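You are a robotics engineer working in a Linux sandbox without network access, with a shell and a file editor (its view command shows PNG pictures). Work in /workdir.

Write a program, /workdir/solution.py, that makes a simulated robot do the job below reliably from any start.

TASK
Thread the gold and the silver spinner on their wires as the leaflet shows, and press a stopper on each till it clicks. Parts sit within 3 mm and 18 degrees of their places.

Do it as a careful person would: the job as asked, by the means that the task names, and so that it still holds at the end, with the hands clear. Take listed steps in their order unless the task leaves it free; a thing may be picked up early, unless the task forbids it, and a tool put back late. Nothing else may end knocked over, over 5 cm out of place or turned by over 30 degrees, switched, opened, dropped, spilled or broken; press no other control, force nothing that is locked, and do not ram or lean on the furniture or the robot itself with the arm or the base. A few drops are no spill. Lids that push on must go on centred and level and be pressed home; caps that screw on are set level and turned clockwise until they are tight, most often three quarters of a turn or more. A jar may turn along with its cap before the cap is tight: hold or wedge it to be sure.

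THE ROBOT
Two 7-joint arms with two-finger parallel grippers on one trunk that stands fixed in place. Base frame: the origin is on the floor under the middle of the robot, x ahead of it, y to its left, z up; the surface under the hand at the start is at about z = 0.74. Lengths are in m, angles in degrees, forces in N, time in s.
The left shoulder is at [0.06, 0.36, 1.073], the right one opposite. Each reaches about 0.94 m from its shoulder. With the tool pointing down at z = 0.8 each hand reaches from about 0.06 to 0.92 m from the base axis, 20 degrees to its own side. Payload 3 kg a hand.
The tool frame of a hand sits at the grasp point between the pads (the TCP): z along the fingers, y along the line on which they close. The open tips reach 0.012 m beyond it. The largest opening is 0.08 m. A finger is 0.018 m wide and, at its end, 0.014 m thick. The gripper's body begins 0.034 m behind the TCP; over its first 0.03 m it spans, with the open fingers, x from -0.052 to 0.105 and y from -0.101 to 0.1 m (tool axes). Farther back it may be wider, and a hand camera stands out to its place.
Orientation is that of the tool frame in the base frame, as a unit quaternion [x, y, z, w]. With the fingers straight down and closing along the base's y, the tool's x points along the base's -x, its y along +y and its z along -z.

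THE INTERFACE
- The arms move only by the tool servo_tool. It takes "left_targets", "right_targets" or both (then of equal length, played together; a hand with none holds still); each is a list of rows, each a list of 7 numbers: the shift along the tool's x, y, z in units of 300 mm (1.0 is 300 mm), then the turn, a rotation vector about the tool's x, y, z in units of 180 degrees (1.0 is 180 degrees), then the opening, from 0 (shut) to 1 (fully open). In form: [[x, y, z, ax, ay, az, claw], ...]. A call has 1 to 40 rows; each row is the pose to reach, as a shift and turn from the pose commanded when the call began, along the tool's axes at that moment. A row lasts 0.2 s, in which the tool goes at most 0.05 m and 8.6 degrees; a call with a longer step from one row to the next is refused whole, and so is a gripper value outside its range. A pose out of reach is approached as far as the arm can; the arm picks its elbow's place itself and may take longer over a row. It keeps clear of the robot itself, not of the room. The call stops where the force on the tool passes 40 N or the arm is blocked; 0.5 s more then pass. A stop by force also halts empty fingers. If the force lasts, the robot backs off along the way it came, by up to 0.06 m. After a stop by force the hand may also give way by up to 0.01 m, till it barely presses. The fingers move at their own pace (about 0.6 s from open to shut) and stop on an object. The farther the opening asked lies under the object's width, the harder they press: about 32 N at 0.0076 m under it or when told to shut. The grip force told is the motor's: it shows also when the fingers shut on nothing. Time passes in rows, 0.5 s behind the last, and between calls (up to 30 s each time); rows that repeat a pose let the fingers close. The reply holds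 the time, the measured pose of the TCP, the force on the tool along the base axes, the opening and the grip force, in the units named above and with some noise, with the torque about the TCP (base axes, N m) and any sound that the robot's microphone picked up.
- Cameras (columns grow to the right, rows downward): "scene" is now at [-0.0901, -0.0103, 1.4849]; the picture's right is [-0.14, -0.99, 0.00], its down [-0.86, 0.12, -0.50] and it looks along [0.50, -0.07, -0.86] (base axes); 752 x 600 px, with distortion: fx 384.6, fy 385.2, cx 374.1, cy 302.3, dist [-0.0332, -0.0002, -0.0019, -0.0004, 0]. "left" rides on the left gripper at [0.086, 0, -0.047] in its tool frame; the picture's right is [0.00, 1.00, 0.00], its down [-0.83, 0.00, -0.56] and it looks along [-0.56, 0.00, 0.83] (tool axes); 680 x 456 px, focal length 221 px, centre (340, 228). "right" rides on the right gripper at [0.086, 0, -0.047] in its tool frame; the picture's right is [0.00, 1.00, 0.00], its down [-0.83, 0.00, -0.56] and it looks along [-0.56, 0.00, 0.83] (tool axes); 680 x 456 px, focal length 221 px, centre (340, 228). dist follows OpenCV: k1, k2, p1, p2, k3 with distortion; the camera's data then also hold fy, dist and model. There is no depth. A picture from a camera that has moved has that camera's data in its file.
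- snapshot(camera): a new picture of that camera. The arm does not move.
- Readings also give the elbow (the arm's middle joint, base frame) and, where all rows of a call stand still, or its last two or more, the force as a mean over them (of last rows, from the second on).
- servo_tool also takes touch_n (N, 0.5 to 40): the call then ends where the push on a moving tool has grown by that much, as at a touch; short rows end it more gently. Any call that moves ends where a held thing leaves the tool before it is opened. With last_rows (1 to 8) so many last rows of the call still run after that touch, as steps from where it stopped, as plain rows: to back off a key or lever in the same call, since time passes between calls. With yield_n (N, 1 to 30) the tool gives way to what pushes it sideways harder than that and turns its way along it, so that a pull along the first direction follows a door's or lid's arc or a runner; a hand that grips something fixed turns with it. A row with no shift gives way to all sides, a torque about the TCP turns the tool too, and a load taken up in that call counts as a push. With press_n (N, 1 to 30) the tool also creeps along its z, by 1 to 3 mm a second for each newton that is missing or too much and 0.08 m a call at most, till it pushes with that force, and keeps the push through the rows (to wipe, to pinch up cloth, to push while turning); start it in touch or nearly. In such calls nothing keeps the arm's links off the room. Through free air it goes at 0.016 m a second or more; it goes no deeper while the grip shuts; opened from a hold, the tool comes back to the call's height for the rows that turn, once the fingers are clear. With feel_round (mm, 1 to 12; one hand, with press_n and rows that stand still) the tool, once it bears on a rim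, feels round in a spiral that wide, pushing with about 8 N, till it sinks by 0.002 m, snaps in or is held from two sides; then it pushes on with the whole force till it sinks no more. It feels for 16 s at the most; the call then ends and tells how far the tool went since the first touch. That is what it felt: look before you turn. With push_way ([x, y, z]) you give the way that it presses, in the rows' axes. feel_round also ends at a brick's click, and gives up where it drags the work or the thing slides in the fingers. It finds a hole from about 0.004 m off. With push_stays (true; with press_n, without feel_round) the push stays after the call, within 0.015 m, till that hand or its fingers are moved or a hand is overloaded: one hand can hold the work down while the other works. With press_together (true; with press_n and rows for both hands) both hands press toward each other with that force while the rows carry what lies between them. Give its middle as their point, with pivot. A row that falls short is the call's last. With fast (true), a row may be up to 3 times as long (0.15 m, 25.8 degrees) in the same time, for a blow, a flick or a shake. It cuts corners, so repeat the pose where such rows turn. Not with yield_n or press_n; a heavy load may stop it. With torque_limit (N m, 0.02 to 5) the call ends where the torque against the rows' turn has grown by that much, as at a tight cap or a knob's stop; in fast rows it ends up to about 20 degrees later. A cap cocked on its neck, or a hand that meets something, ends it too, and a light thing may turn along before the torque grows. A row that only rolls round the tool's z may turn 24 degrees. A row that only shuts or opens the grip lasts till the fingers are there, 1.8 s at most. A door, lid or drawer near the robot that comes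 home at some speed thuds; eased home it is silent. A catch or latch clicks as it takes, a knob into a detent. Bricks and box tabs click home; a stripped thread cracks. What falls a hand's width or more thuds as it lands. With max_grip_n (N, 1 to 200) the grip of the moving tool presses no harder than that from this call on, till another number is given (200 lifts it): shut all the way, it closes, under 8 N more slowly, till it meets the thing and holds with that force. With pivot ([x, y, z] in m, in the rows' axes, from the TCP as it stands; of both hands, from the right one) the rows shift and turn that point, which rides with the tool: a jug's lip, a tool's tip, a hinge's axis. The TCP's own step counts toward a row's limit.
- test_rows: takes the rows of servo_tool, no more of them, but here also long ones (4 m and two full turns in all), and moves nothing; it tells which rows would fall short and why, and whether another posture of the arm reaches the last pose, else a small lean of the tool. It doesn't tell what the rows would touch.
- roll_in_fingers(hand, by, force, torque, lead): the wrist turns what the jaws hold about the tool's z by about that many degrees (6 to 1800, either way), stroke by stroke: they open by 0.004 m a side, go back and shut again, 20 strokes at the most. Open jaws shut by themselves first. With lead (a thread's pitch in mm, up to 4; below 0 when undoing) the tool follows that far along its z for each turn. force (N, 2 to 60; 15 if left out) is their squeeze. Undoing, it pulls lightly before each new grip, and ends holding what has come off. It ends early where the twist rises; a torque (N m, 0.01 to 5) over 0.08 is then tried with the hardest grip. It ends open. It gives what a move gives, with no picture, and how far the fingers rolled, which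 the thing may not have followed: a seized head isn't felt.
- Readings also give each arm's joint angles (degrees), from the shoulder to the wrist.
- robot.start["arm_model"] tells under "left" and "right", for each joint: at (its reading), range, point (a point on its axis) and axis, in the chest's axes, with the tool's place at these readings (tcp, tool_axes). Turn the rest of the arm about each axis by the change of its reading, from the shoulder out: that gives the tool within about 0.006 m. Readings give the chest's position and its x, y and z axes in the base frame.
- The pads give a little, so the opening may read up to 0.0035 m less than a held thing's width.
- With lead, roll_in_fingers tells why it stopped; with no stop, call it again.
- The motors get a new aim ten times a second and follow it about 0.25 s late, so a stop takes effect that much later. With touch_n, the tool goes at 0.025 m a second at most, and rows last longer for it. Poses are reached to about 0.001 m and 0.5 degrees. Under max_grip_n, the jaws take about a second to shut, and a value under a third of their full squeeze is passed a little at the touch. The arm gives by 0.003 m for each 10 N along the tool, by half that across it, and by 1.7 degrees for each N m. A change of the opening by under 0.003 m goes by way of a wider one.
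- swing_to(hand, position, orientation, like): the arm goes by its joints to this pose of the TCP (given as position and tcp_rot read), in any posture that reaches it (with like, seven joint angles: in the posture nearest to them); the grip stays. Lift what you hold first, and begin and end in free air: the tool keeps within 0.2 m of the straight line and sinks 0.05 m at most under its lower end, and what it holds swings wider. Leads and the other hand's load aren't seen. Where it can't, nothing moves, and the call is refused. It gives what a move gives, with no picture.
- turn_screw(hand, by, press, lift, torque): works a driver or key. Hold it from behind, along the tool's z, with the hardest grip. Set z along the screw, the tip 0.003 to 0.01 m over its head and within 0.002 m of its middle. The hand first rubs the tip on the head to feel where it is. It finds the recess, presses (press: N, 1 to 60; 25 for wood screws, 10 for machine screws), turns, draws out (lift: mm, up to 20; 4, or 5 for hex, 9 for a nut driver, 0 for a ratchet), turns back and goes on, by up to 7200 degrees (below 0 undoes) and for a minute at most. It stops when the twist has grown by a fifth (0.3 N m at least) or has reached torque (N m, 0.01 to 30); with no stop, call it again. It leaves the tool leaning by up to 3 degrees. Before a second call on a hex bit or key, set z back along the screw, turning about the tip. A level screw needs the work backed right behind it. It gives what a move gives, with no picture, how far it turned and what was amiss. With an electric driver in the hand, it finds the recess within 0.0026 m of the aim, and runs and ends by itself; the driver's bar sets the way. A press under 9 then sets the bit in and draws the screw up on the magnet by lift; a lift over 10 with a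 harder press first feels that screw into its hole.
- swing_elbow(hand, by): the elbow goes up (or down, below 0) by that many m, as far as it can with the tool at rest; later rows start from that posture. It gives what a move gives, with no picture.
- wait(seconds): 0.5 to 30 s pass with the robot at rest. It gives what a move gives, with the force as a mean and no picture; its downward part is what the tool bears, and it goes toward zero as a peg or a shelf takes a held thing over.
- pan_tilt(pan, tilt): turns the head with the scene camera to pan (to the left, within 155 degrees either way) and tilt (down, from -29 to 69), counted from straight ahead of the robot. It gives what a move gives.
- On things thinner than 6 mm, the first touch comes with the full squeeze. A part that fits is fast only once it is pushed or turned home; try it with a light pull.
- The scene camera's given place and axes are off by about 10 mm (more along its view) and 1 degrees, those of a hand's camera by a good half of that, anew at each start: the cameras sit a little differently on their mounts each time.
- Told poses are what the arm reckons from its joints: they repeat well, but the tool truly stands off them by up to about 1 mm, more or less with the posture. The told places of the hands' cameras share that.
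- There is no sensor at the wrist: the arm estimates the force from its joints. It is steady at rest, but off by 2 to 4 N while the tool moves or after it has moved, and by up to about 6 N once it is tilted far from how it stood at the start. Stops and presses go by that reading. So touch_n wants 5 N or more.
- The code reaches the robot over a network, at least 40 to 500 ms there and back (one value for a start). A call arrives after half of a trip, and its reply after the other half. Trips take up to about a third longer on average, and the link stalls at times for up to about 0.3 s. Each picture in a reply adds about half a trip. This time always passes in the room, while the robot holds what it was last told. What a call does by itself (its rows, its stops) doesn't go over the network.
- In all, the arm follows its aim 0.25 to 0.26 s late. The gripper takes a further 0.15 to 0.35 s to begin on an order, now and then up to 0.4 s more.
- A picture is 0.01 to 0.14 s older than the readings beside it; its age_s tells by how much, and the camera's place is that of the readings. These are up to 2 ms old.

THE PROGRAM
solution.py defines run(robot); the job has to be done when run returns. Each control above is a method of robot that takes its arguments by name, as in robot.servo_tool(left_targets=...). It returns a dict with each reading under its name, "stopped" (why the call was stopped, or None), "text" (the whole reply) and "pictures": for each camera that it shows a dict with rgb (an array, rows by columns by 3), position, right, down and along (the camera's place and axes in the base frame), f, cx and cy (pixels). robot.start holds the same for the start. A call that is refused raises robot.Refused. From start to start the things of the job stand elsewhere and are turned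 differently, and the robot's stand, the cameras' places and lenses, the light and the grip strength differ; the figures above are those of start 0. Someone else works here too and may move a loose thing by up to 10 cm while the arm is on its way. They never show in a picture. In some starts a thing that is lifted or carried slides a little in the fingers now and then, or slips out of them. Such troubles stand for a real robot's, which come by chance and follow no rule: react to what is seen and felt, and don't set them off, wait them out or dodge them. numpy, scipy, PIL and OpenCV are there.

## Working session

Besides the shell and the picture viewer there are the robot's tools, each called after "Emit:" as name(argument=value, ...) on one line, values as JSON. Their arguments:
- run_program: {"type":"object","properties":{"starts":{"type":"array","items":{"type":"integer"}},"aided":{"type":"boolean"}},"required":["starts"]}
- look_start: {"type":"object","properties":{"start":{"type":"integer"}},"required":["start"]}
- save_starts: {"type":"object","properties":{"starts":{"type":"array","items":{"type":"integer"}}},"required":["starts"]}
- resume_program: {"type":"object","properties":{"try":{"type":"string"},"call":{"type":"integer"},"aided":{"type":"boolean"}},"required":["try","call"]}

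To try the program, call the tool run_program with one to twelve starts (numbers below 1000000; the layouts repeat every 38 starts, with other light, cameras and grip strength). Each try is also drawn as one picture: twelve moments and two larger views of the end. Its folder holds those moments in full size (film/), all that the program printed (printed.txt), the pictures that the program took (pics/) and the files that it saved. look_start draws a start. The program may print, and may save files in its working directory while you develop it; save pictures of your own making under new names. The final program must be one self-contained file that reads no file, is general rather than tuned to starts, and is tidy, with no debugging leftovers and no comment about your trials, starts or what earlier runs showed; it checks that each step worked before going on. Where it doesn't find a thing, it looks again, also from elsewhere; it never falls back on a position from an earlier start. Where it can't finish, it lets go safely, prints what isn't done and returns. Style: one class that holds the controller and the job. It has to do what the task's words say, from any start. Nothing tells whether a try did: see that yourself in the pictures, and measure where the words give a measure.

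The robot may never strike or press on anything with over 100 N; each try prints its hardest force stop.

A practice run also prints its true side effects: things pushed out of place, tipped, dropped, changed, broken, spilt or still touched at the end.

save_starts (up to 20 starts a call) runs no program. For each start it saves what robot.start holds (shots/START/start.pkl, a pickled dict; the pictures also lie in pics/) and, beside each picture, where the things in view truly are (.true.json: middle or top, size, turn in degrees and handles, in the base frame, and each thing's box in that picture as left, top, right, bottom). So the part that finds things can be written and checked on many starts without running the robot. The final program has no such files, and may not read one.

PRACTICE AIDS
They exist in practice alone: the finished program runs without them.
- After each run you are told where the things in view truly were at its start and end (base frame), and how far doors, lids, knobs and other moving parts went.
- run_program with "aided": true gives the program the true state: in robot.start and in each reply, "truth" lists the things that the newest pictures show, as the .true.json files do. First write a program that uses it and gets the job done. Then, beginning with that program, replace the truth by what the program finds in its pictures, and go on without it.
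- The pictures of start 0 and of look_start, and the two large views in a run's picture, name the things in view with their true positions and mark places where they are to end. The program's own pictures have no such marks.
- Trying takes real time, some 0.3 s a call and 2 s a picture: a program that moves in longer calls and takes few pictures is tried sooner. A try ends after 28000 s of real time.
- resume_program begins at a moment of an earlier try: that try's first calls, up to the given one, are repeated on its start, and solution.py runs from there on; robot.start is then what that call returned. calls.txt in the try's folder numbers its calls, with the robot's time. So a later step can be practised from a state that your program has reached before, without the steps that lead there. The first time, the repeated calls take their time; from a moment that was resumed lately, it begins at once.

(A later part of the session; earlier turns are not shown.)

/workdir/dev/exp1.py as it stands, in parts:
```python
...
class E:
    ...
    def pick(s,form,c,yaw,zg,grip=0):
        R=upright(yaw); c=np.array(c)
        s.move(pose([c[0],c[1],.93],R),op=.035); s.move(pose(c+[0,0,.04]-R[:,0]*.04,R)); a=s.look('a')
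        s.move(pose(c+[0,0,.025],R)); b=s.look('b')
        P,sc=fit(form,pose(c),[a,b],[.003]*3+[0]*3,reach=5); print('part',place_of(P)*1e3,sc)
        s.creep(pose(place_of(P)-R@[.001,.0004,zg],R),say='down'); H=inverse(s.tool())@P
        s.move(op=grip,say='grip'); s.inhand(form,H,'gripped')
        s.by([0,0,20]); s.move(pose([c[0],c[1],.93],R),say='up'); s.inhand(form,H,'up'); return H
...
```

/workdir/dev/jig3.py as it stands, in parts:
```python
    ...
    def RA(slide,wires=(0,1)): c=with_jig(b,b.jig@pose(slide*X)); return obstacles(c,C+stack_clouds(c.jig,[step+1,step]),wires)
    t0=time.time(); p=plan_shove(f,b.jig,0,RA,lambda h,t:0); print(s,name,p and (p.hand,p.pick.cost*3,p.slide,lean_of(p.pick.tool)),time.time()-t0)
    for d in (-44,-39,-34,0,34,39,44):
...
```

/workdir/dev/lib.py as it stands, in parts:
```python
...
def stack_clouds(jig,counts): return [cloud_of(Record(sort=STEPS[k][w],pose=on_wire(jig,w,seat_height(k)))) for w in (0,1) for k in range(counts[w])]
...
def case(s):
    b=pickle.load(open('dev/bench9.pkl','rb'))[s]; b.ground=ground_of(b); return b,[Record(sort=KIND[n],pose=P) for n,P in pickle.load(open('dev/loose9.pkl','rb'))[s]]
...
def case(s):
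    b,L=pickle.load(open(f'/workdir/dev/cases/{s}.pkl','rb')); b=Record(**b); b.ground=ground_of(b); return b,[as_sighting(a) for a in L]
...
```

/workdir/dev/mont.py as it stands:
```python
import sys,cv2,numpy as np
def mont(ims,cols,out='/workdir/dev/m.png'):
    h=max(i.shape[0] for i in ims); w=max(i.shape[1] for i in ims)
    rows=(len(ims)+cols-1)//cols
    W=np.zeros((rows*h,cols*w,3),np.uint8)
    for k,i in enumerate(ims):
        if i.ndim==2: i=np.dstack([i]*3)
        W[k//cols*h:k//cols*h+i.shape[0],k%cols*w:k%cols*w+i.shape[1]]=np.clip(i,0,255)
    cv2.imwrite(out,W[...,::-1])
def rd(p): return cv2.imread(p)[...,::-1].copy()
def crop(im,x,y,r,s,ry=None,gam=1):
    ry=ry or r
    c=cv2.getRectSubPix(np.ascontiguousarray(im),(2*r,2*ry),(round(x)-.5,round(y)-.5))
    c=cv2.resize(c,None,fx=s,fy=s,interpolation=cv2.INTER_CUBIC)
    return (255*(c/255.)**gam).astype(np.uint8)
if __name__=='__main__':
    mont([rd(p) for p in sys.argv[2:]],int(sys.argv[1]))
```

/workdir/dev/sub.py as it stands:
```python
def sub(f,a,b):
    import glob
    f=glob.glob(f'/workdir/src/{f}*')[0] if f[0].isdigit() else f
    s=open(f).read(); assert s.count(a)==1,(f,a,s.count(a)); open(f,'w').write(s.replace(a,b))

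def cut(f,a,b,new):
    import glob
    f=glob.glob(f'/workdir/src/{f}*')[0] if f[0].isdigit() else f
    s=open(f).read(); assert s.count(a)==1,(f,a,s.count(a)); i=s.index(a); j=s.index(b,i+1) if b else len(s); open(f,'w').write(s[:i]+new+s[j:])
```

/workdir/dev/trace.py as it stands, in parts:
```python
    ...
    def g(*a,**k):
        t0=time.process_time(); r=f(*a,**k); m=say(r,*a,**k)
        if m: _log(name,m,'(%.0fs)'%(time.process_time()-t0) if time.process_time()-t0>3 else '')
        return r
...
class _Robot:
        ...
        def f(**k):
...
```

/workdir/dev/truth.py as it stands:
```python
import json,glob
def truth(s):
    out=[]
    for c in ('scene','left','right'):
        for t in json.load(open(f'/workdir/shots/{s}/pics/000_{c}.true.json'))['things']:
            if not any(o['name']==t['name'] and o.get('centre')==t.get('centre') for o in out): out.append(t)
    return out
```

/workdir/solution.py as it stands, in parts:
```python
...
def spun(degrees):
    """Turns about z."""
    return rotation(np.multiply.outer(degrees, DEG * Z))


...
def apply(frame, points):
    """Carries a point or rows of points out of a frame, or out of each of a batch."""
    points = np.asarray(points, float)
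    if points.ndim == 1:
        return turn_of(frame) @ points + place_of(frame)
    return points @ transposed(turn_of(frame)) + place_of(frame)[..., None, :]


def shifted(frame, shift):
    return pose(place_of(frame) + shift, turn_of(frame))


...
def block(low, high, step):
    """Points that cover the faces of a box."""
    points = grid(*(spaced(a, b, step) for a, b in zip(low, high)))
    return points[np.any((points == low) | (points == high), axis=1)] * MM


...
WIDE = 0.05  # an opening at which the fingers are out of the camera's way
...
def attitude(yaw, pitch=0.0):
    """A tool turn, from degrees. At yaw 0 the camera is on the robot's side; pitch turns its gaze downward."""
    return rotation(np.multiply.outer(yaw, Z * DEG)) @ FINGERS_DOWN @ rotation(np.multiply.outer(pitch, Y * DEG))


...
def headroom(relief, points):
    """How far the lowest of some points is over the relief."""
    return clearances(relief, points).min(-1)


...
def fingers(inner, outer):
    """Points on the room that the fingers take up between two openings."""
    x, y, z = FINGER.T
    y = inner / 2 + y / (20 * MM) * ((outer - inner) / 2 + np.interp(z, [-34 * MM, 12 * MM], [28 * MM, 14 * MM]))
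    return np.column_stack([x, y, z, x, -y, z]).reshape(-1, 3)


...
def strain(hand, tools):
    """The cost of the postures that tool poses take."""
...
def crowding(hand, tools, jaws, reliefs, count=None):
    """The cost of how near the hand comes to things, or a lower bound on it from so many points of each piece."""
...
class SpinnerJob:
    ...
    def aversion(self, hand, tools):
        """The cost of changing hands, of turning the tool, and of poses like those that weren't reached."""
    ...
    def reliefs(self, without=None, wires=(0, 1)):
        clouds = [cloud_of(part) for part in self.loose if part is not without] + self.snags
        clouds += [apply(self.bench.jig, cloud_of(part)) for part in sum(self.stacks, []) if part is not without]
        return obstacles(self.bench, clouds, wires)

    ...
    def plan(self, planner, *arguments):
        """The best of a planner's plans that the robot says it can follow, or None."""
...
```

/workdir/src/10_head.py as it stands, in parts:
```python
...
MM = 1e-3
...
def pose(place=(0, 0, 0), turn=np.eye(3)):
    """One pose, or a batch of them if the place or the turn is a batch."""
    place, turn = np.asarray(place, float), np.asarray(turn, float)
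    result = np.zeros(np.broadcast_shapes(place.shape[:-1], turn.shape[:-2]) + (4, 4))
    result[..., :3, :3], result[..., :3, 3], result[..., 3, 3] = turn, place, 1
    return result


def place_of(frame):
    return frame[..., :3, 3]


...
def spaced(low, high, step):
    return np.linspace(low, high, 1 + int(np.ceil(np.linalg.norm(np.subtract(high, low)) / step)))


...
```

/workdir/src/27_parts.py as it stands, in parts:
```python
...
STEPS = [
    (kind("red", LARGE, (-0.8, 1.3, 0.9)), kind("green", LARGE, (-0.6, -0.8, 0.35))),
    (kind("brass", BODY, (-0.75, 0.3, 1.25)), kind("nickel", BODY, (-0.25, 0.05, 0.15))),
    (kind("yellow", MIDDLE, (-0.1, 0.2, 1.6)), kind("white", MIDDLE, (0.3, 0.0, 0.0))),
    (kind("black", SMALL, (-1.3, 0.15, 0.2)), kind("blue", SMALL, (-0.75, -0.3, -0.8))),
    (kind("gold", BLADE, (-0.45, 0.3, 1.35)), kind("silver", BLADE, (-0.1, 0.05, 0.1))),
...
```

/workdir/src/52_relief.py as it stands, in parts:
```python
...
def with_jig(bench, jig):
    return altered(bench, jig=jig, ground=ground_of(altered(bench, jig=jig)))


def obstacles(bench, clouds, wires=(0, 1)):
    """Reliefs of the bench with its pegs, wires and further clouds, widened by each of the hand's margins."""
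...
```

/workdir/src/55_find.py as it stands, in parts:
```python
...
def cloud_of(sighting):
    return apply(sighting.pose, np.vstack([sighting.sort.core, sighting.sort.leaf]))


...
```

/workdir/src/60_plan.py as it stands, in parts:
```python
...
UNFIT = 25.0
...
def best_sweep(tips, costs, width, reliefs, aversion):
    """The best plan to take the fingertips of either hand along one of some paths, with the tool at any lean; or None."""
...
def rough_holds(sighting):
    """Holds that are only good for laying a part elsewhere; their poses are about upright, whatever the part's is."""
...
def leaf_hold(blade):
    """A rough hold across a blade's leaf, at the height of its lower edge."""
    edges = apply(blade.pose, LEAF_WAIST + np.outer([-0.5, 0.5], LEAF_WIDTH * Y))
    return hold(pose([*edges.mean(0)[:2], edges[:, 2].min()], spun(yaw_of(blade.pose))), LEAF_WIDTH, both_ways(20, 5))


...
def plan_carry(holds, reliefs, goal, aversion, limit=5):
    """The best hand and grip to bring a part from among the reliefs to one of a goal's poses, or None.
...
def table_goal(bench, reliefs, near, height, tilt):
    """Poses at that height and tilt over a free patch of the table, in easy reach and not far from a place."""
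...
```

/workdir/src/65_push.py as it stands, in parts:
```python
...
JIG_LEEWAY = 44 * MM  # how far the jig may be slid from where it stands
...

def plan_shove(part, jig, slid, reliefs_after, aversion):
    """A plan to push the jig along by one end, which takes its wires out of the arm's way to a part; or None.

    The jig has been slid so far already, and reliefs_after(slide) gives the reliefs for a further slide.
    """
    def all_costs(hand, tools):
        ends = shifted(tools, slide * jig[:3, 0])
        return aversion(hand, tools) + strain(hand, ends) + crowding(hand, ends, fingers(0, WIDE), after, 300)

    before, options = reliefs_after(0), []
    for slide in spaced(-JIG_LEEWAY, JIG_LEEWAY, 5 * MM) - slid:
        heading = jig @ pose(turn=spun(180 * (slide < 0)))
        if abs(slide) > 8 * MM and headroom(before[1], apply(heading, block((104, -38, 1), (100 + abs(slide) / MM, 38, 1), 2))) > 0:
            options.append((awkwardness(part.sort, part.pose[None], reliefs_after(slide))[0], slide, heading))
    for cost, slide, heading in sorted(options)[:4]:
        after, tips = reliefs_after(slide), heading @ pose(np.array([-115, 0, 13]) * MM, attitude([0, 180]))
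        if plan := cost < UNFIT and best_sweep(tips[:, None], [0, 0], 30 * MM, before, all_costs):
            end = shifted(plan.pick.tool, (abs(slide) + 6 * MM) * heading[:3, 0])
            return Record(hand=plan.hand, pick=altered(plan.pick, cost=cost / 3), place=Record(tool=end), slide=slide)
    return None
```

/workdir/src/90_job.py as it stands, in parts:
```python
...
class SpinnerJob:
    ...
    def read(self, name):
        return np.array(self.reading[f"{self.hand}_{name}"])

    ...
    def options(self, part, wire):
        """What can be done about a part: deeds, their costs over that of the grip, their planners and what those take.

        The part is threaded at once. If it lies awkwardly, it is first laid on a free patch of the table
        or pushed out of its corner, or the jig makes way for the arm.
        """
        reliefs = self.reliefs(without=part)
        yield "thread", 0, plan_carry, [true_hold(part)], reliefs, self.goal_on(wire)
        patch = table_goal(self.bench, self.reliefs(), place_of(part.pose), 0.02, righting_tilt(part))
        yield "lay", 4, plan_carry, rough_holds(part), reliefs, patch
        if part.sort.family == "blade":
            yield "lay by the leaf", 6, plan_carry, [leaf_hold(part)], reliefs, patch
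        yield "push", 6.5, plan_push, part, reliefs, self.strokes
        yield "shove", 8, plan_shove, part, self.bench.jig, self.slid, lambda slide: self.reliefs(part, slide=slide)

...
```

```bash
cd /workdir && export OMP_NUM_THREADS=1 && cat > dev/jig4.py <<'EOF'
exec(open('/workdir/dev/lib.py').read())
for s,name in eval(sys.argv[1]):
    b,L=case(s); f=max([f for f in L if f.sort.name.startswith(name)],key=lambda f:f.pose[0,3]); step=next(k for k,st in enumerate(STEPS) if any(f.sort is d for d in st))
    C=[cloud_of(g) for g in L if g is not f and any(g.sort is d for st in STEPS[step+1:] for d in st)]
    def RA(slide,wires=(0,1)): c=with_jig(b,b.jig@pose(slide*X)); return obstacles(c,C+stack_clouds(c.jig,[step+1,step]),wires)
    G=table_goal(b,RA(0),place_of(f.pose),.02,0); o=[]; t0=time.time()
    for d in spaced(-45,45,7.5):
        R=RA(d*MM); r=plan_carry(rough_holds(f)+[leaf_hold(f)]*(step==4),R,G,lambda h,t:0,UNFIT); o.append('%.0f:%s'%(d,'%.0f'%r.pick.cost if r else '-'))
    print(s,name,' '.join(o),'%.0fs'%(time.time()-t0))
EOF
python dev/jig4.py "((5,'grey'),(8,'nickel'),(8,'red'),(8,'silver bl'))" > /tmp/a.txt & python dev/jig4.py "((37,'silver bl'),(15,'gold bl'),(3,'gold bl'))"; wait; cat /tmp/a.txt
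```

```text
37 silver bl -45:- -38:- -30:- -22:- -15:- -8:- 0:- 8:- 15:- 22:- 30:- 38:- 45:- 10s
15 gold bl -45:- -38:- -30:- -22:- -15:- -8:- 0:- 8:- 15:- 22:- 30:- 38:- 45:- 4s
3 gold bl -45:- -38:- -30:- -22:- -15:- -8:- 0:- 8:- 15:- 22:- 30:- 38:- 45:- 3s
5 grey -45:- -38:- -30:- -22:- -15:- -8:- 0:- 8:- 15:- 22:- 30:15 38:13 45:7 5s
8 nickel -45:- -38:- -30:- -22:- -15:- -8:- 0:- 8:- 15:- 22:- 30:- 38:- 45:- 15s
8 red -45:8 -38:16 -30:16 -22:16 -15:- -8:- 0:- 8:- 15:- 22:- 30:- 38:- 45:- 5s
8 silver bl -45:14 -38:14 -30:14 -22:14 -15:14 -8:14 0:14 8:14 15:14 22:14 30:14 38:14 45:14 36s
```

```bash
cd /workdir && export OMP_NUM_THREADS=1 && cat > /tmp/e.py <<'EOF'
import sys; sys.path.insert(0,'/workdir/dev')
from sub import *
cut('65','def plan_shove(',None,'''def plan_shove(holds, goal, jig, slid, reliefs_after, aversion):
    """A plan to push the jig along by one end until its wires let the arm carry a part off to a goal; or None.

    The jig has been slid so far already, and reliefs_after(slide) gives the reliefs for a further slide.
    """
    def costs_at_end(hand, tools):
        ends = shifted(tools, slide * jig[:3, 0])
        return aversion(hand, tools) + strain(hand, ends) + crowding(hand, ends, fingers(0, WIDE), after, 300)

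    before, plans = reliefs_after(0), []
    for slide in spaced(-JIG_LEEWAY, JIG_LEEWAY, 8 * MM) - slid:
        heading, after = jig @ pose(turn=spun(180 * (slide < 0))), reliefs_after(slide)
        track = apply(heading, block((104, -38, 1), (104 + abs(slide) / MM, 38, 1), 2))
        tips = heading @ pose(np.array([-115, 0, 13]) * MM, attitude([0, 180]))
        carry = abs(slide) > 8 * MM and headroom(before[1], track) > 0 and plan_carry(holds, after, goal, aversion, UNFIT)
        if plan := carry and best_sweep(tips[:, None], [0, 0], 30 * MM, before, costs_at_end):
            plan.pick.cost, plan.slide = (plan.pick.cost + carry.pick.cost) / 3, slide
            plan.place.tool = shifted(plan.pick.tool, (abs(slide) + 6 * MM) * heading[:3, 0])
            plans.append(plan)
    return min(plans, key=lambda plan: plan.pick.cost, default=None)


''')
sub('90','''        yield "shove", 8, plan_shove, part, self.bench.jig, self.slid, lambda slide: self.reliefs(part, slide=slide)''','''        yield ("shove", 8, plan_shove, rough_holds(part), patch, self.bench.jig, self.slid,
               lambda slide: self.reliefs(without=part, slide=slide))''')
EOF
python /tmp/e.py && sed -i 's/plan_shove(f,b.jig/plan_shove(rough_holds(f),table_goal(b,RA(0),place_of(f.pose),.02,0),b.jig/; /for d in (-44/,+1d; /^k=/,$d' dev/jig3.py && python dev/jig3.py && cat src/*.py dev/trace.py > solution.py && python -c "import solution"
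```

```text
5 grey ('left', np.float64(15.251588188832557), np.float64(0.044), np.float64(25.298221278876653)) 3.4565532207489014
8 nickel None 9.226003408432007
8 red ('right', np.float64(17.795829547448847), np.float64(-0.036), np.float64(8.000000006229497)) 4.105921745300293
```

Emit:
run_program(starts=[68,69,70,71,72,43,53,41,44,101,62,39], aided=true)

```text
start 68: the program ran to its end; ended at 1052 s after 716 calls; force stops 0; side effects: none; picture: runs/028_start68/film.png
truly, at the start (base frame, m): spinner jig middle [0.493, -0.004, 0.811], turned -168.0 degrees; red bead middle [0.675, 0.362, 0.756], turned 141.0 degrees; brass spinner body middle [0.681, -0.07, 0.753], turned -160.0 degrees; yellow bead middle [0.759, 0.148, 0.746], turned 154.0 degrees; black bead middle [0.712, 0.262, 0.76], turned 97.0 degrees; gold spinner blade middle [0.563, 0.136, 0.744], turned 144.0 degrees; orange bead middle [0.635, 0.313, 0.76], turned 97.0 degrees; green bead middle [0.476, -0.085, 0.747], turned 12.0 degrees; nickel spinner body middle [0.719, -0.257, 0.762], turned -72.0 degrees; white bead middle [0.719, -0.08, 0.746], turned 113.0 degrees; blue bead middle [0.683, -0.133, 0.76], turned -90.0 degrees; silver spinner blade middle [0.548, -0.26, 0.75], turned 166.0 degrees; pink bead middle [0.613, -0.193, 0.76], turned -90.0 degrees; wire stopper middle [0.586, 0.175, 0.746], turned 93.0 degrees; wire stopper middle [0.698, -0.318, 0.746], turned 78.0 degrees; silver spinner board middle [0.638, -0.193, 0.769], turned -90.0 degrees
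truly, at the end (base frame, m): spinner jig middle [0.493, -0.004, 0.811], turned -168.0 degrees; red bead middle [0.547, 0.007, 0.794], turned 148.0 degrees; brass spinner body middle [0.546, 0.007, 0.815], turned -167.0 degrees; yellow bead middle [0.546, 0.007, 0.834], turned 162.0 degrees; black bead middle [0.547, 0.007, 0.845], turned 98.0 degrees; gold spinner blade middle [0.557, 0.01, 0.84], turned 12.0 degrees; orange bead middle [0.547, 0.008, 0.867], turned 103.0 degrees; green bead middle [0.439, -0.015, 0.794], turned 16.0 degrees; nickel spinner body middle [0.438, -0.014, 0.815], turned -73.0 degrees; white bead middle [0.439, -0.015, 0.834], turned 107.0 degrees; blue bead middle [0.439, -0.015, 0.845], turned -89.0 degrees; silver spinner blade middle [0.428, -0.017, 0.84], turned -167.0 degrees; pink bead middle [0.438, -0.014, 0.867], turned -92.0 degrees; wire stopper middle [0.439, -0.015, 0.881], turned 92.0 degrees; wire stopper middle [0.546, 0.007, 0.881], turned 71.0 degrees

start 69: the program ran to its end; ended at 1267 s after 779 calls; force stops 0; side effects: none; picture: runs/028_start69/film.png
truly, at the start (base frame, m): spinner jig middle [0.635, -0.023, 0.811], turned 52.0 degrees; red bead middle [0.673, 0.238, 0.756], turned 168.0 degrees; brass spinner body middle [0.587, 0.272, 0.762], turned -24.0 degrees; yellow bead middle [0.792, 0.177, 0.746], turned -98.0 degrees; black bead middle [0.719, 0.144, 0.76], turned 91.0 degrees; gold spinner blade middle [0.755, 0.246, 0.75], turned -2.0 degrees; orange bead middle [0.648, 0.203, 0.76], turned 91.0 degrees; green bead middle [0.802, -0.137, 0.747], turned -107.0 degrees; nickel spinner body middle [0.712, -0.173, 0.753], turned 40.0 degrees; white bead middle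 [0.619, -0.333, 0.755], turned 94.0 degrees; blue bead middle [0.73, -0.241, 0.76], turned -91.0 degrees; silver spinner blade middle [0.844, -0.29, 0.744], turned 176.0 degrees; pink bead middle [0.659, -0.3, 0.76], turned -91.0 degrees; wire stopper middle [0.777, 0.333, 0.746], turned 29.0 degrees; wire stopper middle [0.784, -0.429, 0.746], turned -54.0 degrees; silver spinner board middle [0.684, -0.301, 0.769], turned -91.0 degrees
truly, at the end (base frame, m): spinner jig middle [0.635, -0.023, 0.811], turned 52.0 degrees; red bead middle [0.601, -0.067, 0.794], turned 165.0 degrees; brass spinner body middle [0.602, -0.066, 0.815], turned -13.0 degrees; yellow bead middle [0.601, -0.066, 0.834], turned -114.0 degrees; black bead middle [0.601, -0.066, 0.845], turned 90.0 degrees; gold spinner blade middle [0.594, -0.075, 0.84], turned -129.0 degrees; orange bead middle [0.601, -0.067, 0.867], turned 93.0 degrees; green bead middle [0.668, 0.02, 0.794], turned -111.0 degrees; nickel spinner body middle [0.668, 0.02, 0.815], turned 33.0 degrees; white bead middle [0.668, 0.021, 0.834], turned 101.0 degrees; blue bead middle [0.668, 0.021, 0.845], turned -86.0 degrees; silver spinner blade middle [0.675, 0.029, 0.84], turned 53.0 degrees; pink bead middle [0.669, 0.02, 0.867], turned -91.0 degrees; wire stopper middle [0.668, 0.02, 0.881], turned 13.0 degrees; wire stopper middle [0.601, -0.067, 0.881], turned -56.0 degrees

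start 70: the program ran to its end; ended at 1223 s after 811 calls; force stops 0; side effects: none; picture: runs/028_start70/film.png
truly, at the start (base frame, m): spinner jig middle [0.645, -0.023, 0.811], turned 34.0 degrees; red bead middle [0.554, 0.266, 0.747], turned 120.0 degrees; brass spinner body middle [0.776, 0.048, 0.753], turned 93.0 degrees; yellow bead middle [0.785, 0.106, 0.746], turned 144.0 degrees; black bead middle [0.727, 0.196, 0.76], turned 87.0 degrees; gold spinner blade middle [0.547, 0.139, 0.744], turned -32.0 degrees; orange bead middle [0.66, 0.259, 0.76], turned 87.0 degrees; green bead middle [0.809, -0.217, 0.747], turned 107.0 degrees; nickel spinner body middle [0.753, -0.229, 0.762], turned 121.0 degrees; white bead middle [0.534, -0.227, 0.746], turned 112.0 degrees; blue bead middle [0.733, -0.183, 0.76], turned -90.0 degrees; silver spinner blade middle [0.704, -0.371, 0.744], turned 6.0 degrees; pink bead middle [0.663, -0.243, 0.76], turned -90.0 degrees; wire stopper middle [0.819, 0.075, 0.746], turned 125.0 degrees; wire stopper middle [0.567, -0.305, 0.746], turned 156.0 degrees; silver spinner board middle [0.688, -0.243, 0.769], turned -90.0 degrees
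truly, at the end (base frame, m): spinner jig middle [0.645, -0.023, 0.811], turned 34.0 degrees; red bead middle [0.599, -0.054, 0.794], turned 114.0 degrees; brass spinner body middle [0.6, -0.054, 0.815], turned 177.0 degrees; yellow bead middle [0.599, -0.053, 0.834], turned 146.0 degrees; black bead middle [0.6, -0.053, 0.845], turned 107.0 degrees; gold spinner blade middle [0.59, -0.06, 0.84], turned -145.0 degrees; orange bead middle [0.599, -0.053, 0.867], turned 81.0 degrees; green bead middle [0.69, 0.008, 0.794], turned 110.0 degrees; nickel spinner body middle [0.69, 0.007, 0.815], turned 130.0 degrees; white bead middle [0.691, 0.008, 0.834], turned 111.0 degrees; silver spinner blade middle [0.699, 0.014, 0.84], turned 36.0 degrees; wire stopper middle [0.69, 0.008, 0.881], turned 131.0 degrees; wire stopper middle [0.599, -0.054, 0.881], turned 146.0 degrees

start 71: the program ran to its end; ended at 1171 s after 780 calls; force stops 0; side effects: none; picture: runs/028_start71/film.png
truly, at the start (base frame, m): spinner jig middle [0.604, 0.0, 0.811], turned -110.0 degrees; red bead middle [0.671, 0.363, 0.747], turned 92.0 degrees; brass spinner body middle [0.807, 0.379, 0.753], turned 120.0 degrees; yellow bead middle [0.526, 0.17, 0.746], turned 156.0 degrees; black bead middle [0.75, 0.173, 0.76], turned 84.0 degrees; gold spinner blade middle [0.709, 0.392, 0.745], turned 178.0 degrees; orange bead middle [0.686, 0.24, 0.76], turned 84.0 degrees; green bead middle [0.794, -0.208, 0.747], turned 69.0 degrees; nickel spinner body middle [0.706, -0.078, 0.753], turned 98.0 degrees; white bead middle [0.796, -0.17, 0.746], turned -13.0 degrees; blue bead middle [0.741, -0.172, 0.76], turned -91.0 degrees; silver spinner blade middle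 [0.779, -0.415, 0.744], turned 82.0 degrees; pink bead middle [0.669, -0.23, 0.76], turned -91.0 degrees; wire stopper middle [0.721, 0.23, 0.755], turned 34.0 degrees; wire stopper middle [0.781, -0.04, 0.746], turned 44.0 degrees; silver spinner board middle [0.694, -0.231, 0.769], turned -91.0 degrees
truly, at the end (base frame, m): spinner jig middle [0.603, 0.0, 0.811], turned -109.0 degrees; red bead middle [0.622, 0.052, 0.794], turned 88.0 degrees; brass spinner body middle [0.622, 0.052, 0.815], turned 128.0 degrees; black bead middle [0.622, 0.051, 0.845], turned 86.0 degrees; gold spinner blade middle [0.626, 0.062, 0.84], turned 69.0 degrees; orange bead middle [0.622, 0.052, 0.867], turned 89.0 degrees; green bead middle [0.586, -0.052, 0.794], turned 78.0 degrees; nickel spinner body middle [0.585, -0.053, 0.815], turned 106.0 degrees; white bead middle [0.585, -0.052, 0.834], turned -5.0 degrees; blue bead middle [0.585, -0.051, 0.845], turned -97.0 degrees; silver spinner blade middle [0.581, -0.062, 0.84], turned -110.0 degrees; pink bead middle [0.585, -0.053, 0.867], turned -99.0 degrees; wire stopper middle [0.622, 0.052, 0.881], turned 31.0 degrees; wire stopper middle [0.585, -0.052, 0.881], turned 37.0 degrees

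start 72: the program ran to its end; ended at 1093 s after 785 calls; force stops 0; side effects: none; picture: runs/028_start72/film.png
truly, at the start (base frame, m): spinner jig middle [0.584, 0.011, 0.811], turned -168.0 degrees; red bead middle [0.556, 0.102, 0.747], turned -20.0 degrees; brass spinner body middle [0.598, 0.295, 0.762], turned 67.0 degrees; yellow bead middle [0.805, 0.045, 0.746], turned 3.0 degrees; black bead middle [0.726, 0.166, 0.76], turned 91.0 degrees; gold spinner blade middle [0.74, 0.401, 0.744], turned 15.0 degrees; orange bead middle [0.655, 0.226, 0.76], turned 91.0 degrees; green bead middle [0.787, -0.281, 0.747], turned -114.0 degrees; nickel spinner body middle [0.83, -0.224, 0.753], turned -126.0 degrees; white bead middle [0.56, -0.271, 0.746], turned -51.0 degrees; blue bead middle [0.733, -0.183, 0.76], turned -90.0 degrees; silver spinner blade middle [0.648, -0.129, 0.748], turned -77.0 degrees; pink bead middle [0.663, -0.243, 0.76], turned -90.0 degrees; wire stopper middle [0.77, 0.117, 0.746], turned -27.0 degrees; wire stopper middle [0.8, -0.228, 0.746], turned 10.0 degrees; silver spinner board middle [0.688, -0.243, 0.769], turned -90.0 degrees
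truly, at the end (base frame, m): spinner jig middle [0.583, 0.011, 0.811], turned -168.0 degrees; red bead middle [0.637, 0.022, 0.794], turned -7.0 degrees; brass spinner body middle [0.637, 0.022, 0.815], turned 65.0 degrees; yellow bead middle [0.637, 0.022, 0.834], turned 4.0 degrees; black bead middle [0.638, 0.022, 0.845], turned 89.0 degrees; gold spinner blade middle [0.648, 0.025, 0.84], turned 17.0 degrees; orange bead middle [0.637, 0.022, 0.867], turned 93.0 degrees; green bead middle [0.529, 0.0, 0.794], turned -116.0 degrees; nickel spinner body middle [0.53, -0.001, 0.815], turned -131.0 degrees; white bead middle [0.529, 0.0, 0.834], turned -54.0 degrees; blue bead middle [0.53, 0.0, 0.845], turned -87.0 degrees; silver spinner blade middle [0.518, -0.002, 0.84], turned -171.0 degrees; pink bead middle [0.529, 0.0, 0.867], turned -94.0 degrees; wire stopper middle [0.637, 0.022, 0.881], turned -27.0 degrees; wire stopper middle [0.53, 0.0, 0.881], turned 14.0 degrees

start 43: the program ran to its end; ended at 2118 s after 1141 calls; force stops 1, the hardest at 40 N; side effects: none; picture: runs/028_start43/film.png
truly, at the start (base frame, m): spinner jig middle [0.741, 0.011, 0.811], turned -77.0 degrees; red bead middle [0.88, 0.219, 0.747], turned -179.0 degrees; brass spinner body middle [0.675, 0.357, 0.753], turned 74.0 degrees; yellow bead middle [0.802, 0.139, 0.746], turned 86.0 degrees; black bead middle [0.783, 0.187, 0.76], turned 90.0 degrees; gold spinner blade middle [0.586, 0.244, 0.745], turned -124.0 degrees; orange bead middle [0.713, 0.247, 0.76], turned 90.0 degrees; green bead middle [0.58, -0.057, 0.747], turned 40.0 degrees; nickel spinner body middle [0.728, -0.378, 0.753], turned 65.0 degrees; white bead middle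 [0.845, -0.223, 0.746], turned -77.0 degrees; blue bead middle [0.783, -0.183, 0.76], turned -90.0 degrees; silver spinner blade middle [0.666, -0.145, 0.75], turned 55.0 degrees; pink bead middle [0.713, -0.243, 0.76], turned -90.0 degrees; wire stopper middle [0.868, 0.045, 0.746], turned -137.0 degrees; wire stopper middle [0.813, -0.235, 0.755], turned -115.0 degrees; silver spinner board middle [0.738, -0.243, 0.769], turned -90.0 degrees
truly, at the end (base frame, m): spinner jig middle [0.747, -0.016, 0.811], turned -79.0 degrees; brass spinner body middle [0.737, 0.038, 0.815], turned 61.0 degrees; black bead middle [0.736, 0.037, 0.845], turned 82.0 degrees; gold spinner blade middle [0.735, 0.049, 0.84], turned 96.0 degrees; orange bead middle [0.737, 0.038, 0.867], turned 88.0 degrees; nickel spinner body middle [0.758, -0.07, 0.815], turned 66.0 degrees; white bead middle [0.757, -0.07, 0.834], turned -83.0 degrees; blue bead middle [0.758, -0.07, 0.845], turned -87.0 degrees; silver spinner blade middle [0.759, -0.082, 0.84], turned -82.0 degrees; pink bead middle [0.758, -0.07, 0.867], turned -101.0 degrees; wire stopper middle [0.876, 0.056, 0.746], turned 143.0 degrees; wire stopper middle [0.737, 0.037, 0.881], turned -1.0 degrees

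start 53: the program ran to its end; ended at 2157 s after 1042 calls; force stops 0; side effects: none; picture: runs/028_start53/film.png
truly, at the start (base frame, m): spinner jig middle [0.759, -0.142, 0.811], turned -26.0 degrees; red bead middle [0.676, 0.175, 0.756], turned -86.0 degrees; brass spinner body middle [0.697, -0.246, 0.753], turned -19.0 degrees; yellow bead middle [0.709, -0.02, 0.746], turned -31.0 degrees; black bead middle [0.783, 0.037, 0.76], turned 90.0 degrees; gold spinner blade middle [0.871, 0.109, 0.744], turned -123.0 degrees; orange bead middle [0.713, 0.097, 0.76], turned 90.0 degrees; green bead middle [0.878, -0.441, 0.747], turned 114.0 degrees; nickel spinner body middle [0.66, -0.484, 0.762], turned 152.0 degrees; white bead middle [0.627, -0.222, 0.746], turned 62.0 degrees; blue bead middle [0.783, -0.333, 0.76], turned -90.0 degrees; silver spinner blade middle [0.719, -0.312, 0.753], turned -159.0 degrees; pink bead middle [0.713, -0.393, 0.76], turned -90.0 degrees; wire stopper middle [0.76, -0.027, 0.746], turned -100.0 degrees; wire stopper middle [0.863, -0.519, 0.746], turned 58.0 degrees; silver spinner board middle [0.738, -0.393, 0.769], turned -90.0 degrees
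truly, at the end (base frame, m): spinner jig middle [0.759, -0.142, 0.811], turned -26.0 degrees; red bead middle [0.71, -0.118, 0.794], turned 98.0 degrees; brass spinner body middle [0.71, -0.118, 0.815], turned -19.0 degrees; yellow bead middle [0.71, -0.118, 0.834], turned -24.0 degrees; black bead middle [0.709, -0.117, 0.845], turned 94.0 degrees; gold spinner blade middle [0.7, -0.112, 0.84], turned 154.0 degrees; green bead middle [0.808, -0.167, 0.794], turned 41.0 degrees; nickel spinner body middle [0.808, -0.166, 0.815], turned 156.0 degrees; white bead middle [0.808, -0.166, 0.834], turned 66.0 degrees; blue bead middle [0.808, -0.166, 0.845], turned -79.0 degrees; silver spinner blade middle [0.818, -0.172, 0.84], turned -31.0 degrees; pink bead middle [0.808, -0.166, 0.867], turned -84.0 degrees; wire stopper middle [0.71, -0.117, 0.881], turned -96.0 degrees

start 41: the program ran to its end; ended at 1624 s after 807 calls; force stops 0; side effects: none; picture: runs/028_start41/film.png
truly, at the start (base frame, m): spinner jig middle [0.704, -0.129, 0.811], turned 4.0 degrees; red bead middle [0.82, 0.29, 0.747], turned 162.0 degrees; brass spinner body middle [0.841, -0.108, 0.753], turned -109.0 degrees; yellow bead middle [0.782, -0.036, 0.746], turned 37.0 degrees; black bead middle [0.776, 0.062, 0.76], turned 87.0 degrees; gold spinner blade middle [0.869, 0.035, 0.747], turned 114.0 degrees; orange bead middle [0.71, 0.126, 0.76], turned 87.0 degrees; green bead middle [0.636, -0.28, 0.747], turned -7.0 degrees; nickel spinner body middle [0.688, -0.199, 0.746], turned -154.0 degrees; white bead middle [0.658, -0.376, 0.755], turned 5.0 degrees; blue bead middle [0.804, -0.284, 0.76], turned -97.0 degrees; silver spinner blade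 middle [0.694, -0.43, 0.75], turned -61.0 degrees; pink bead middle [0.727, -0.335, 0.76], turned -97.0 degrees; wire stopper middle [0.875, 0.137, 0.746], turned -150.0 degrees; wire stopper middle [0.86, -0.194, 0.746], turned -71.0 degrees; gold spinner board middle [0.735, 0.125, 0.769], turned -93.0 degrees
truly, at the end (base frame, m): spinner jig middle [0.704, -0.129, 0.811], turned 4.0 degrees; red bead middle [0.649, -0.133, 0.794], turned 165.0 degrees; brass spinner body middle [0.649, -0.133, 0.815], turned -109.0 degrees; yellow bead middle [0.884, -0.131, 0.747], turned -6.0 degrees; black bead middle [0.776, 0.062, 0.76], turned 87.0 degrees; gold spinner blade middle [0.869, 0.035, 0.747], turned 114.0 degrees; orange bead middle [0.71, 0.126, 0.76], turned 87.0 degrees; green bead middle [0.759, -0.125, 0.794], turned -13.0 degrees; nickel spinner body middle [0.759, -0.125, 0.815], turned 116.0 degrees; white bead middle [0.759, -0.126, 0.834], turned 6.0 degrees; blue bead middle [0.76, -0.126, 0.845], turned -103.0 degrees; silver spinner blade middle [0.77, -0.125, 0.84], turned 3.0 degrees; pink bead middle [0.759, -0.126, 0.867], turned -101.0 degrees; wire stopper middle [0.875, 0.137, 0.746], turned -150.0 degrees; wire stopper middle [0.759, -0.126, 0.881], turned -72.0 degrees

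start 44: the program ran to its end; ended at 1852 s after 1037 calls; force stops 0; side effects: none; picture: runs/028_start44/film.png
truly, at the start (base frame, m): spinner jig middle [0.622, 0.011, 0.811], turned 103.0 degrees; red bead middle [0.723, 0.113, 0.747], turned 178.0 degrees; brass spinner body middle [0.574, 0.345, 0.753], turned 11.0 degrees; yellow bead middle [0.722, 0.397, 0.746], turned 119.0 degrees; black bead middle [0.734, 0.183, 0.76], turned 90.0 degrees; gold spinner blade middle [0.825, 0.328, 0.744], turned -174.0 degrees; orange bead middle [0.665, 0.243, 0.76], turned 90.0 degrees; green bead middle [0.664, -0.325, 0.756], turned -147.0 degrees; nickel spinner body middle [0.578, -0.331, 0.753], turned -58.0 degrees; white bead middle [0.766, -0.102, 0.746], turned 119.0 degrees; blue bead middle [0.744, -0.196, 0.76], turned -89.0 degrees; silver spinner blade middle [0.797, -0.155, 0.746], turned -65.0 degrees; pink bead middle [0.675, -0.257, 0.76], turned -89.0 degrees; wire stopper middle [0.562, 0.213, 0.746], turned 97.0 degrees; wire stopper middle [0.8, -0.261, 0.746], turned 90.0 degrees; gold spinner board middle [0.69, 0.243, 0.769], turned -90.0 degrees
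truly, at the end (base frame, m): spinner jig middle [0.622, 0.011, 0.811], turned 103.0 degrees; red bead middle [0.634, -0.043, 0.794], turned 155.0 degrees; brass spinner body middle [0.634, -0.044, 0.815], turned 17.0 degrees; yellow bead middle [0.634, -0.043, 0.834], turned 126.0 degrees; black bead middle [0.634, -0.042, 0.845], turned 102.0 degrees; gold spinner blade middle [0.637, -0.054, 0.84], turned -73.0 degrees; orange bead middle [0.634, -0.043, 0.867], turned 88.0 degrees; green bead middle [0.61, 0.064, 0.794], turned -148.0 degrees; nickel spinner body middle [0.611, 0.065, 0.815], turned -38.0 degrees; white bead middle [0.61, 0.064, 0.834], turned 113.0 degrees; blue bead middle [0.611, 0.064, 0.845], turned -86.0 degrees; silver spinner blade middle [0.607, 0.075, 0.84], turned 106.0 degrees; pink bead middle [0.597, -0.076, 0.746], turned -108.0 degrees; wire stopper middle [0.634, -0.043, 0.881], turned -168.0 degrees; wire stopper middle [0.805, -0.256, 0.746], turned 90.0 degrees

start 101: the program ran to its end; ended at 1325 s after 869 calls; force stops 0; side effects: none; picture: runs/028_start101/film.png
truly, at the start (base frame, m): spinner jig middle [0.772, -0.017, 0.811], turned -169.0 degrees; red bead middle [0.63, 0.051, 0.747], turned 128.0 degrees; brass spinner body middle [0.881, 0.185, 0.753], turned 144.0 degrees; yellow bead middle [0.761, 0.416, 0.746], turned 150.0 degrees; black bead middle [0.761, 0.194, 0.76], turned 83.0 degrees; gold spinner blade middle [0.759, 0.348, 0.748], turned -78.0 degrees; orange bead middle [0.699, 0.262, 0.76], turned 83.0 degrees; green bead middle [0.896, -0.211, 0.747], turned -115.0 degrees; nickel spinner body middle [0.674, -0.129, 0.753], turned -18.0 degrees; white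 bead middle [0.59, -0.191, 0.746], turned -43.0 degrees; blue bead middle [0.801, -0.189, 0.76], turned -89.0 degrees; silver spinner blade middle [0.788, -0.405, 0.744], turned 0.0 degrees; pink bead middle [0.732, -0.251, 0.76], turned -89.0 degrees; wire stopper middle [0.595, 0.171, 0.746], turned -28.0 degrees; wire stopper middle [0.884, -0.311, 0.746], turned -69.0 degrees; silver spinner board middle [0.757, -0.25, 0.769], turned -89.0 degrees
truly, at the end (base frame, m): spinner jig middle [0.772, -0.017, 0.811], turned -169.0 degrees; brass spinner body middle [0.827, -0.006, 0.815], turned 141.0 degrees; yellow bead middle [0.827, -0.006, 0.834], turned 161.0 degrees; black bead middle [0.827, -0.007, 0.845], turned -10.0 degrees; gold spinner blade middle [0.838, -0.006, 0.84], turned 5.0 degrees; orange bead middle [0.827, -0.006, 0.867], turned 12.0 degrees; green bead middle [0.718, -0.027, 0.794], turned 166.0 degrees; nickel spinner body middle [0.718, -0.027, 0.815], turned 5.0 degrees; white bead middle [0.718, -0.027, 0.834], turned -48.0 degrees; blue bead middle [0.719, -0.028, 0.845], turned -91.0 degrees; silver spinner blade middle [0.707, -0.029, 0.84], turned -173.0 degrees; pink bead middle [0.718, -0.028, 0.867], turned -96.0 degrees; wire stopper middle [0.826, -0.007, 0.881], turned -141.0 degrees; wire stopper middle [0.718, -0.028, 0.881], turned 175.0 degrees

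start 62: the program ran to its end; ended at 1113 s after 778 calls; force stops 0; side effects: none; picture: runs/028_start62/film.png
truly, at the start (base frame, m): spinner jig middle [0.675, -0.128, 0.811], turned 94.0 degrees; red bead middle [0.729, 0.227, 0.747], turned 75.0 degrees; brass spinner body middle [0.782, -0.271, 0.753], turned 117.0 degrees; yellow bead middle [0.799, -0.095, 0.746], turned 125.0 degrees; gold spinner blade middle [0.57, 0.131, 0.744], turned -161.0 degrees; orange bead middle [0.663, 0.097, 0.76], turned 90.0 degrees; green bead middle [0.586, -0.171, 0.747], turned -171.0 degrees; nickel spinner body middle [0.57, -0.118, 0.753], turned -37.0 degrees; white bead middle [0.814, -0.459, 0.746], turned 170.0 degrees; blue bead middle [0.713, -0.346, 0.76], turned -93.0 degrees; silver spinner blade middle [0.802, -0.535, 0.744], turned -152.0 degrees; pink bead middle [0.64, -0.403, 0.76], turned -93.0 degrees; wire stopper middle [0.786, -0.127, 0.746], turned 129.0 degrees; wire stopper middle [0.766, -0.156, 0.746], turned 49.0 degrees; gold spinner board middle [0.688, 0.097, 0.769], turned -90.0 degrees; silver spinner board middle [0.665, -0.404, 0.769], turned -93.0 degrees
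truly, at the end (base frame, m): spinner jig middle [0.675, -0.129, 0.811], turned 94.0 degrees; red bead middle [0.679, -0.183, 0.794], turned 100.0 degrees; brass spinner body middle [0.679, -0.184, 0.815], turned 114.0 degrees; yellow bead middle [0.679, -0.183, 0.834], turned 128.0 degrees; black bead middle [0.679, -0.184, 0.845], turned 98.0 degrees; gold spinner blade middle [0.68, -0.195, 0.84], turned -87.0 degrees; orange bead middle [0.679, -0.184, 0.867], turned 91.0 degrees; green bead middle [0.671, -0.074, 0.794], turned -169.0 degrees; nickel spinner body middle [0.67, -0.074, 0.815], turned -35.0 degrees; white bead middle [0.671, -0.073, 0.834], turned 178.0 degrees; blue bead middle [0.671, -0.073, 0.845], turned -105.0 degrees; silver spinner blade middle [0.668, -0.063, 0.84], turned 101.0 degrees; pink bead middle [0.67, -0.073, 0.867], turned -94.0 degrees; wire stopper middle [0.679, -0.183, 0.881], turned 131.0 degrees; wire stopper middle [0.671, -0.074, 0.881], turned 43.0 degrees

start 39: the program ran to its end; ended at 2203 s after 1141 calls; force stops 0; side effects: none; picture: runs/028_start39/film.png
truly, at the start (base frame, m): spinner jig middle [0.552, 0.0, 0.811], turned -168.0 degrees; red bead middle [0.659, 0.388, 0.747], turned -112.0 degrees; brass spinner body middle [0.781, 0.133, 0.753], turned -14.0 degrees; yellow bead middle [0.505, 0.266, 0.746], turned -156.0 degrees; black bead middle [0.665, 0.191, 0.76], turned 89.0 degrees; gold spinner blade middle [0.784, 0.3, 0.744], turned -134.0 degrees; orange bead middle [0.597, 0.253, 0.76], turned 89.0 degrees; green bead middle [0.783, 0.018, 0.747], turned 168.0 degrees; nickel spinner body middle [0.715, 0.092, 0.753], turned -39.0 degrees; white bead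 middle [0.556, -0.251, 0.755], turned 121.0 degrees; blue bead middle [0.683, -0.183, 0.76], turned -90.0 degrees; silver spinner blade middle [0.742, -0.026, 0.744], turned -102.0 degrees; pink bead middle [0.613, -0.243, 0.76], turned -90.0 degrees; wire stopper middle [0.737, 0.001, 0.746], turned -52.0 degrees; wire stopper middle [0.566, -0.336, 0.755], turned 147.0 degrees; gold spinner board middle [0.622, 0.252, 0.769], turned -91.0 degrees
truly, at the end (base frame, m): spinner jig middle [0.552, 0.0, 0.811], turned -168.0 degrees; red bead middle [0.605, 0.011, 0.794], turned -116.0 degrees; brass spinner body middle [0.606, 0.011, 0.815], turned -10.0 degrees; yellow bead middle [0.606, 0.011, 0.834], turned -153.0 degrees; black bead middle [0.605, 0.011, 0.845], turned 85.0 degrees; gold spinner blade middle [0.616, 0.014, 0.84], turned 18.0 degrees; orange bead middle [0.606, 0.011, 0.867], turned 82.0 degrees; green bead middle [0.498, -0.011, 0.794], turned 167.0 degrees; nickel spinner body middle [0.499, -0.012, 0.815], turned -43.0 degrees; white bead middle [0.498, -0.011, 0.834], turned 147.0 degrees; blue bead middle [0.498, -0.011, 0.845], turned -49.0 degrees; silver spinner blade middle [0.487, -0.014, 0.84], turned -165.0 degrees; pink bead middle [0.498, -0.011, 0.867], turned -65.0 degrees; wire stopper middle [0.498, -0.011, 0.881], turned -59.0 degrees; wire stopper middle [0.606, 0.011, 0.881], turned 135.0 degrees
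```

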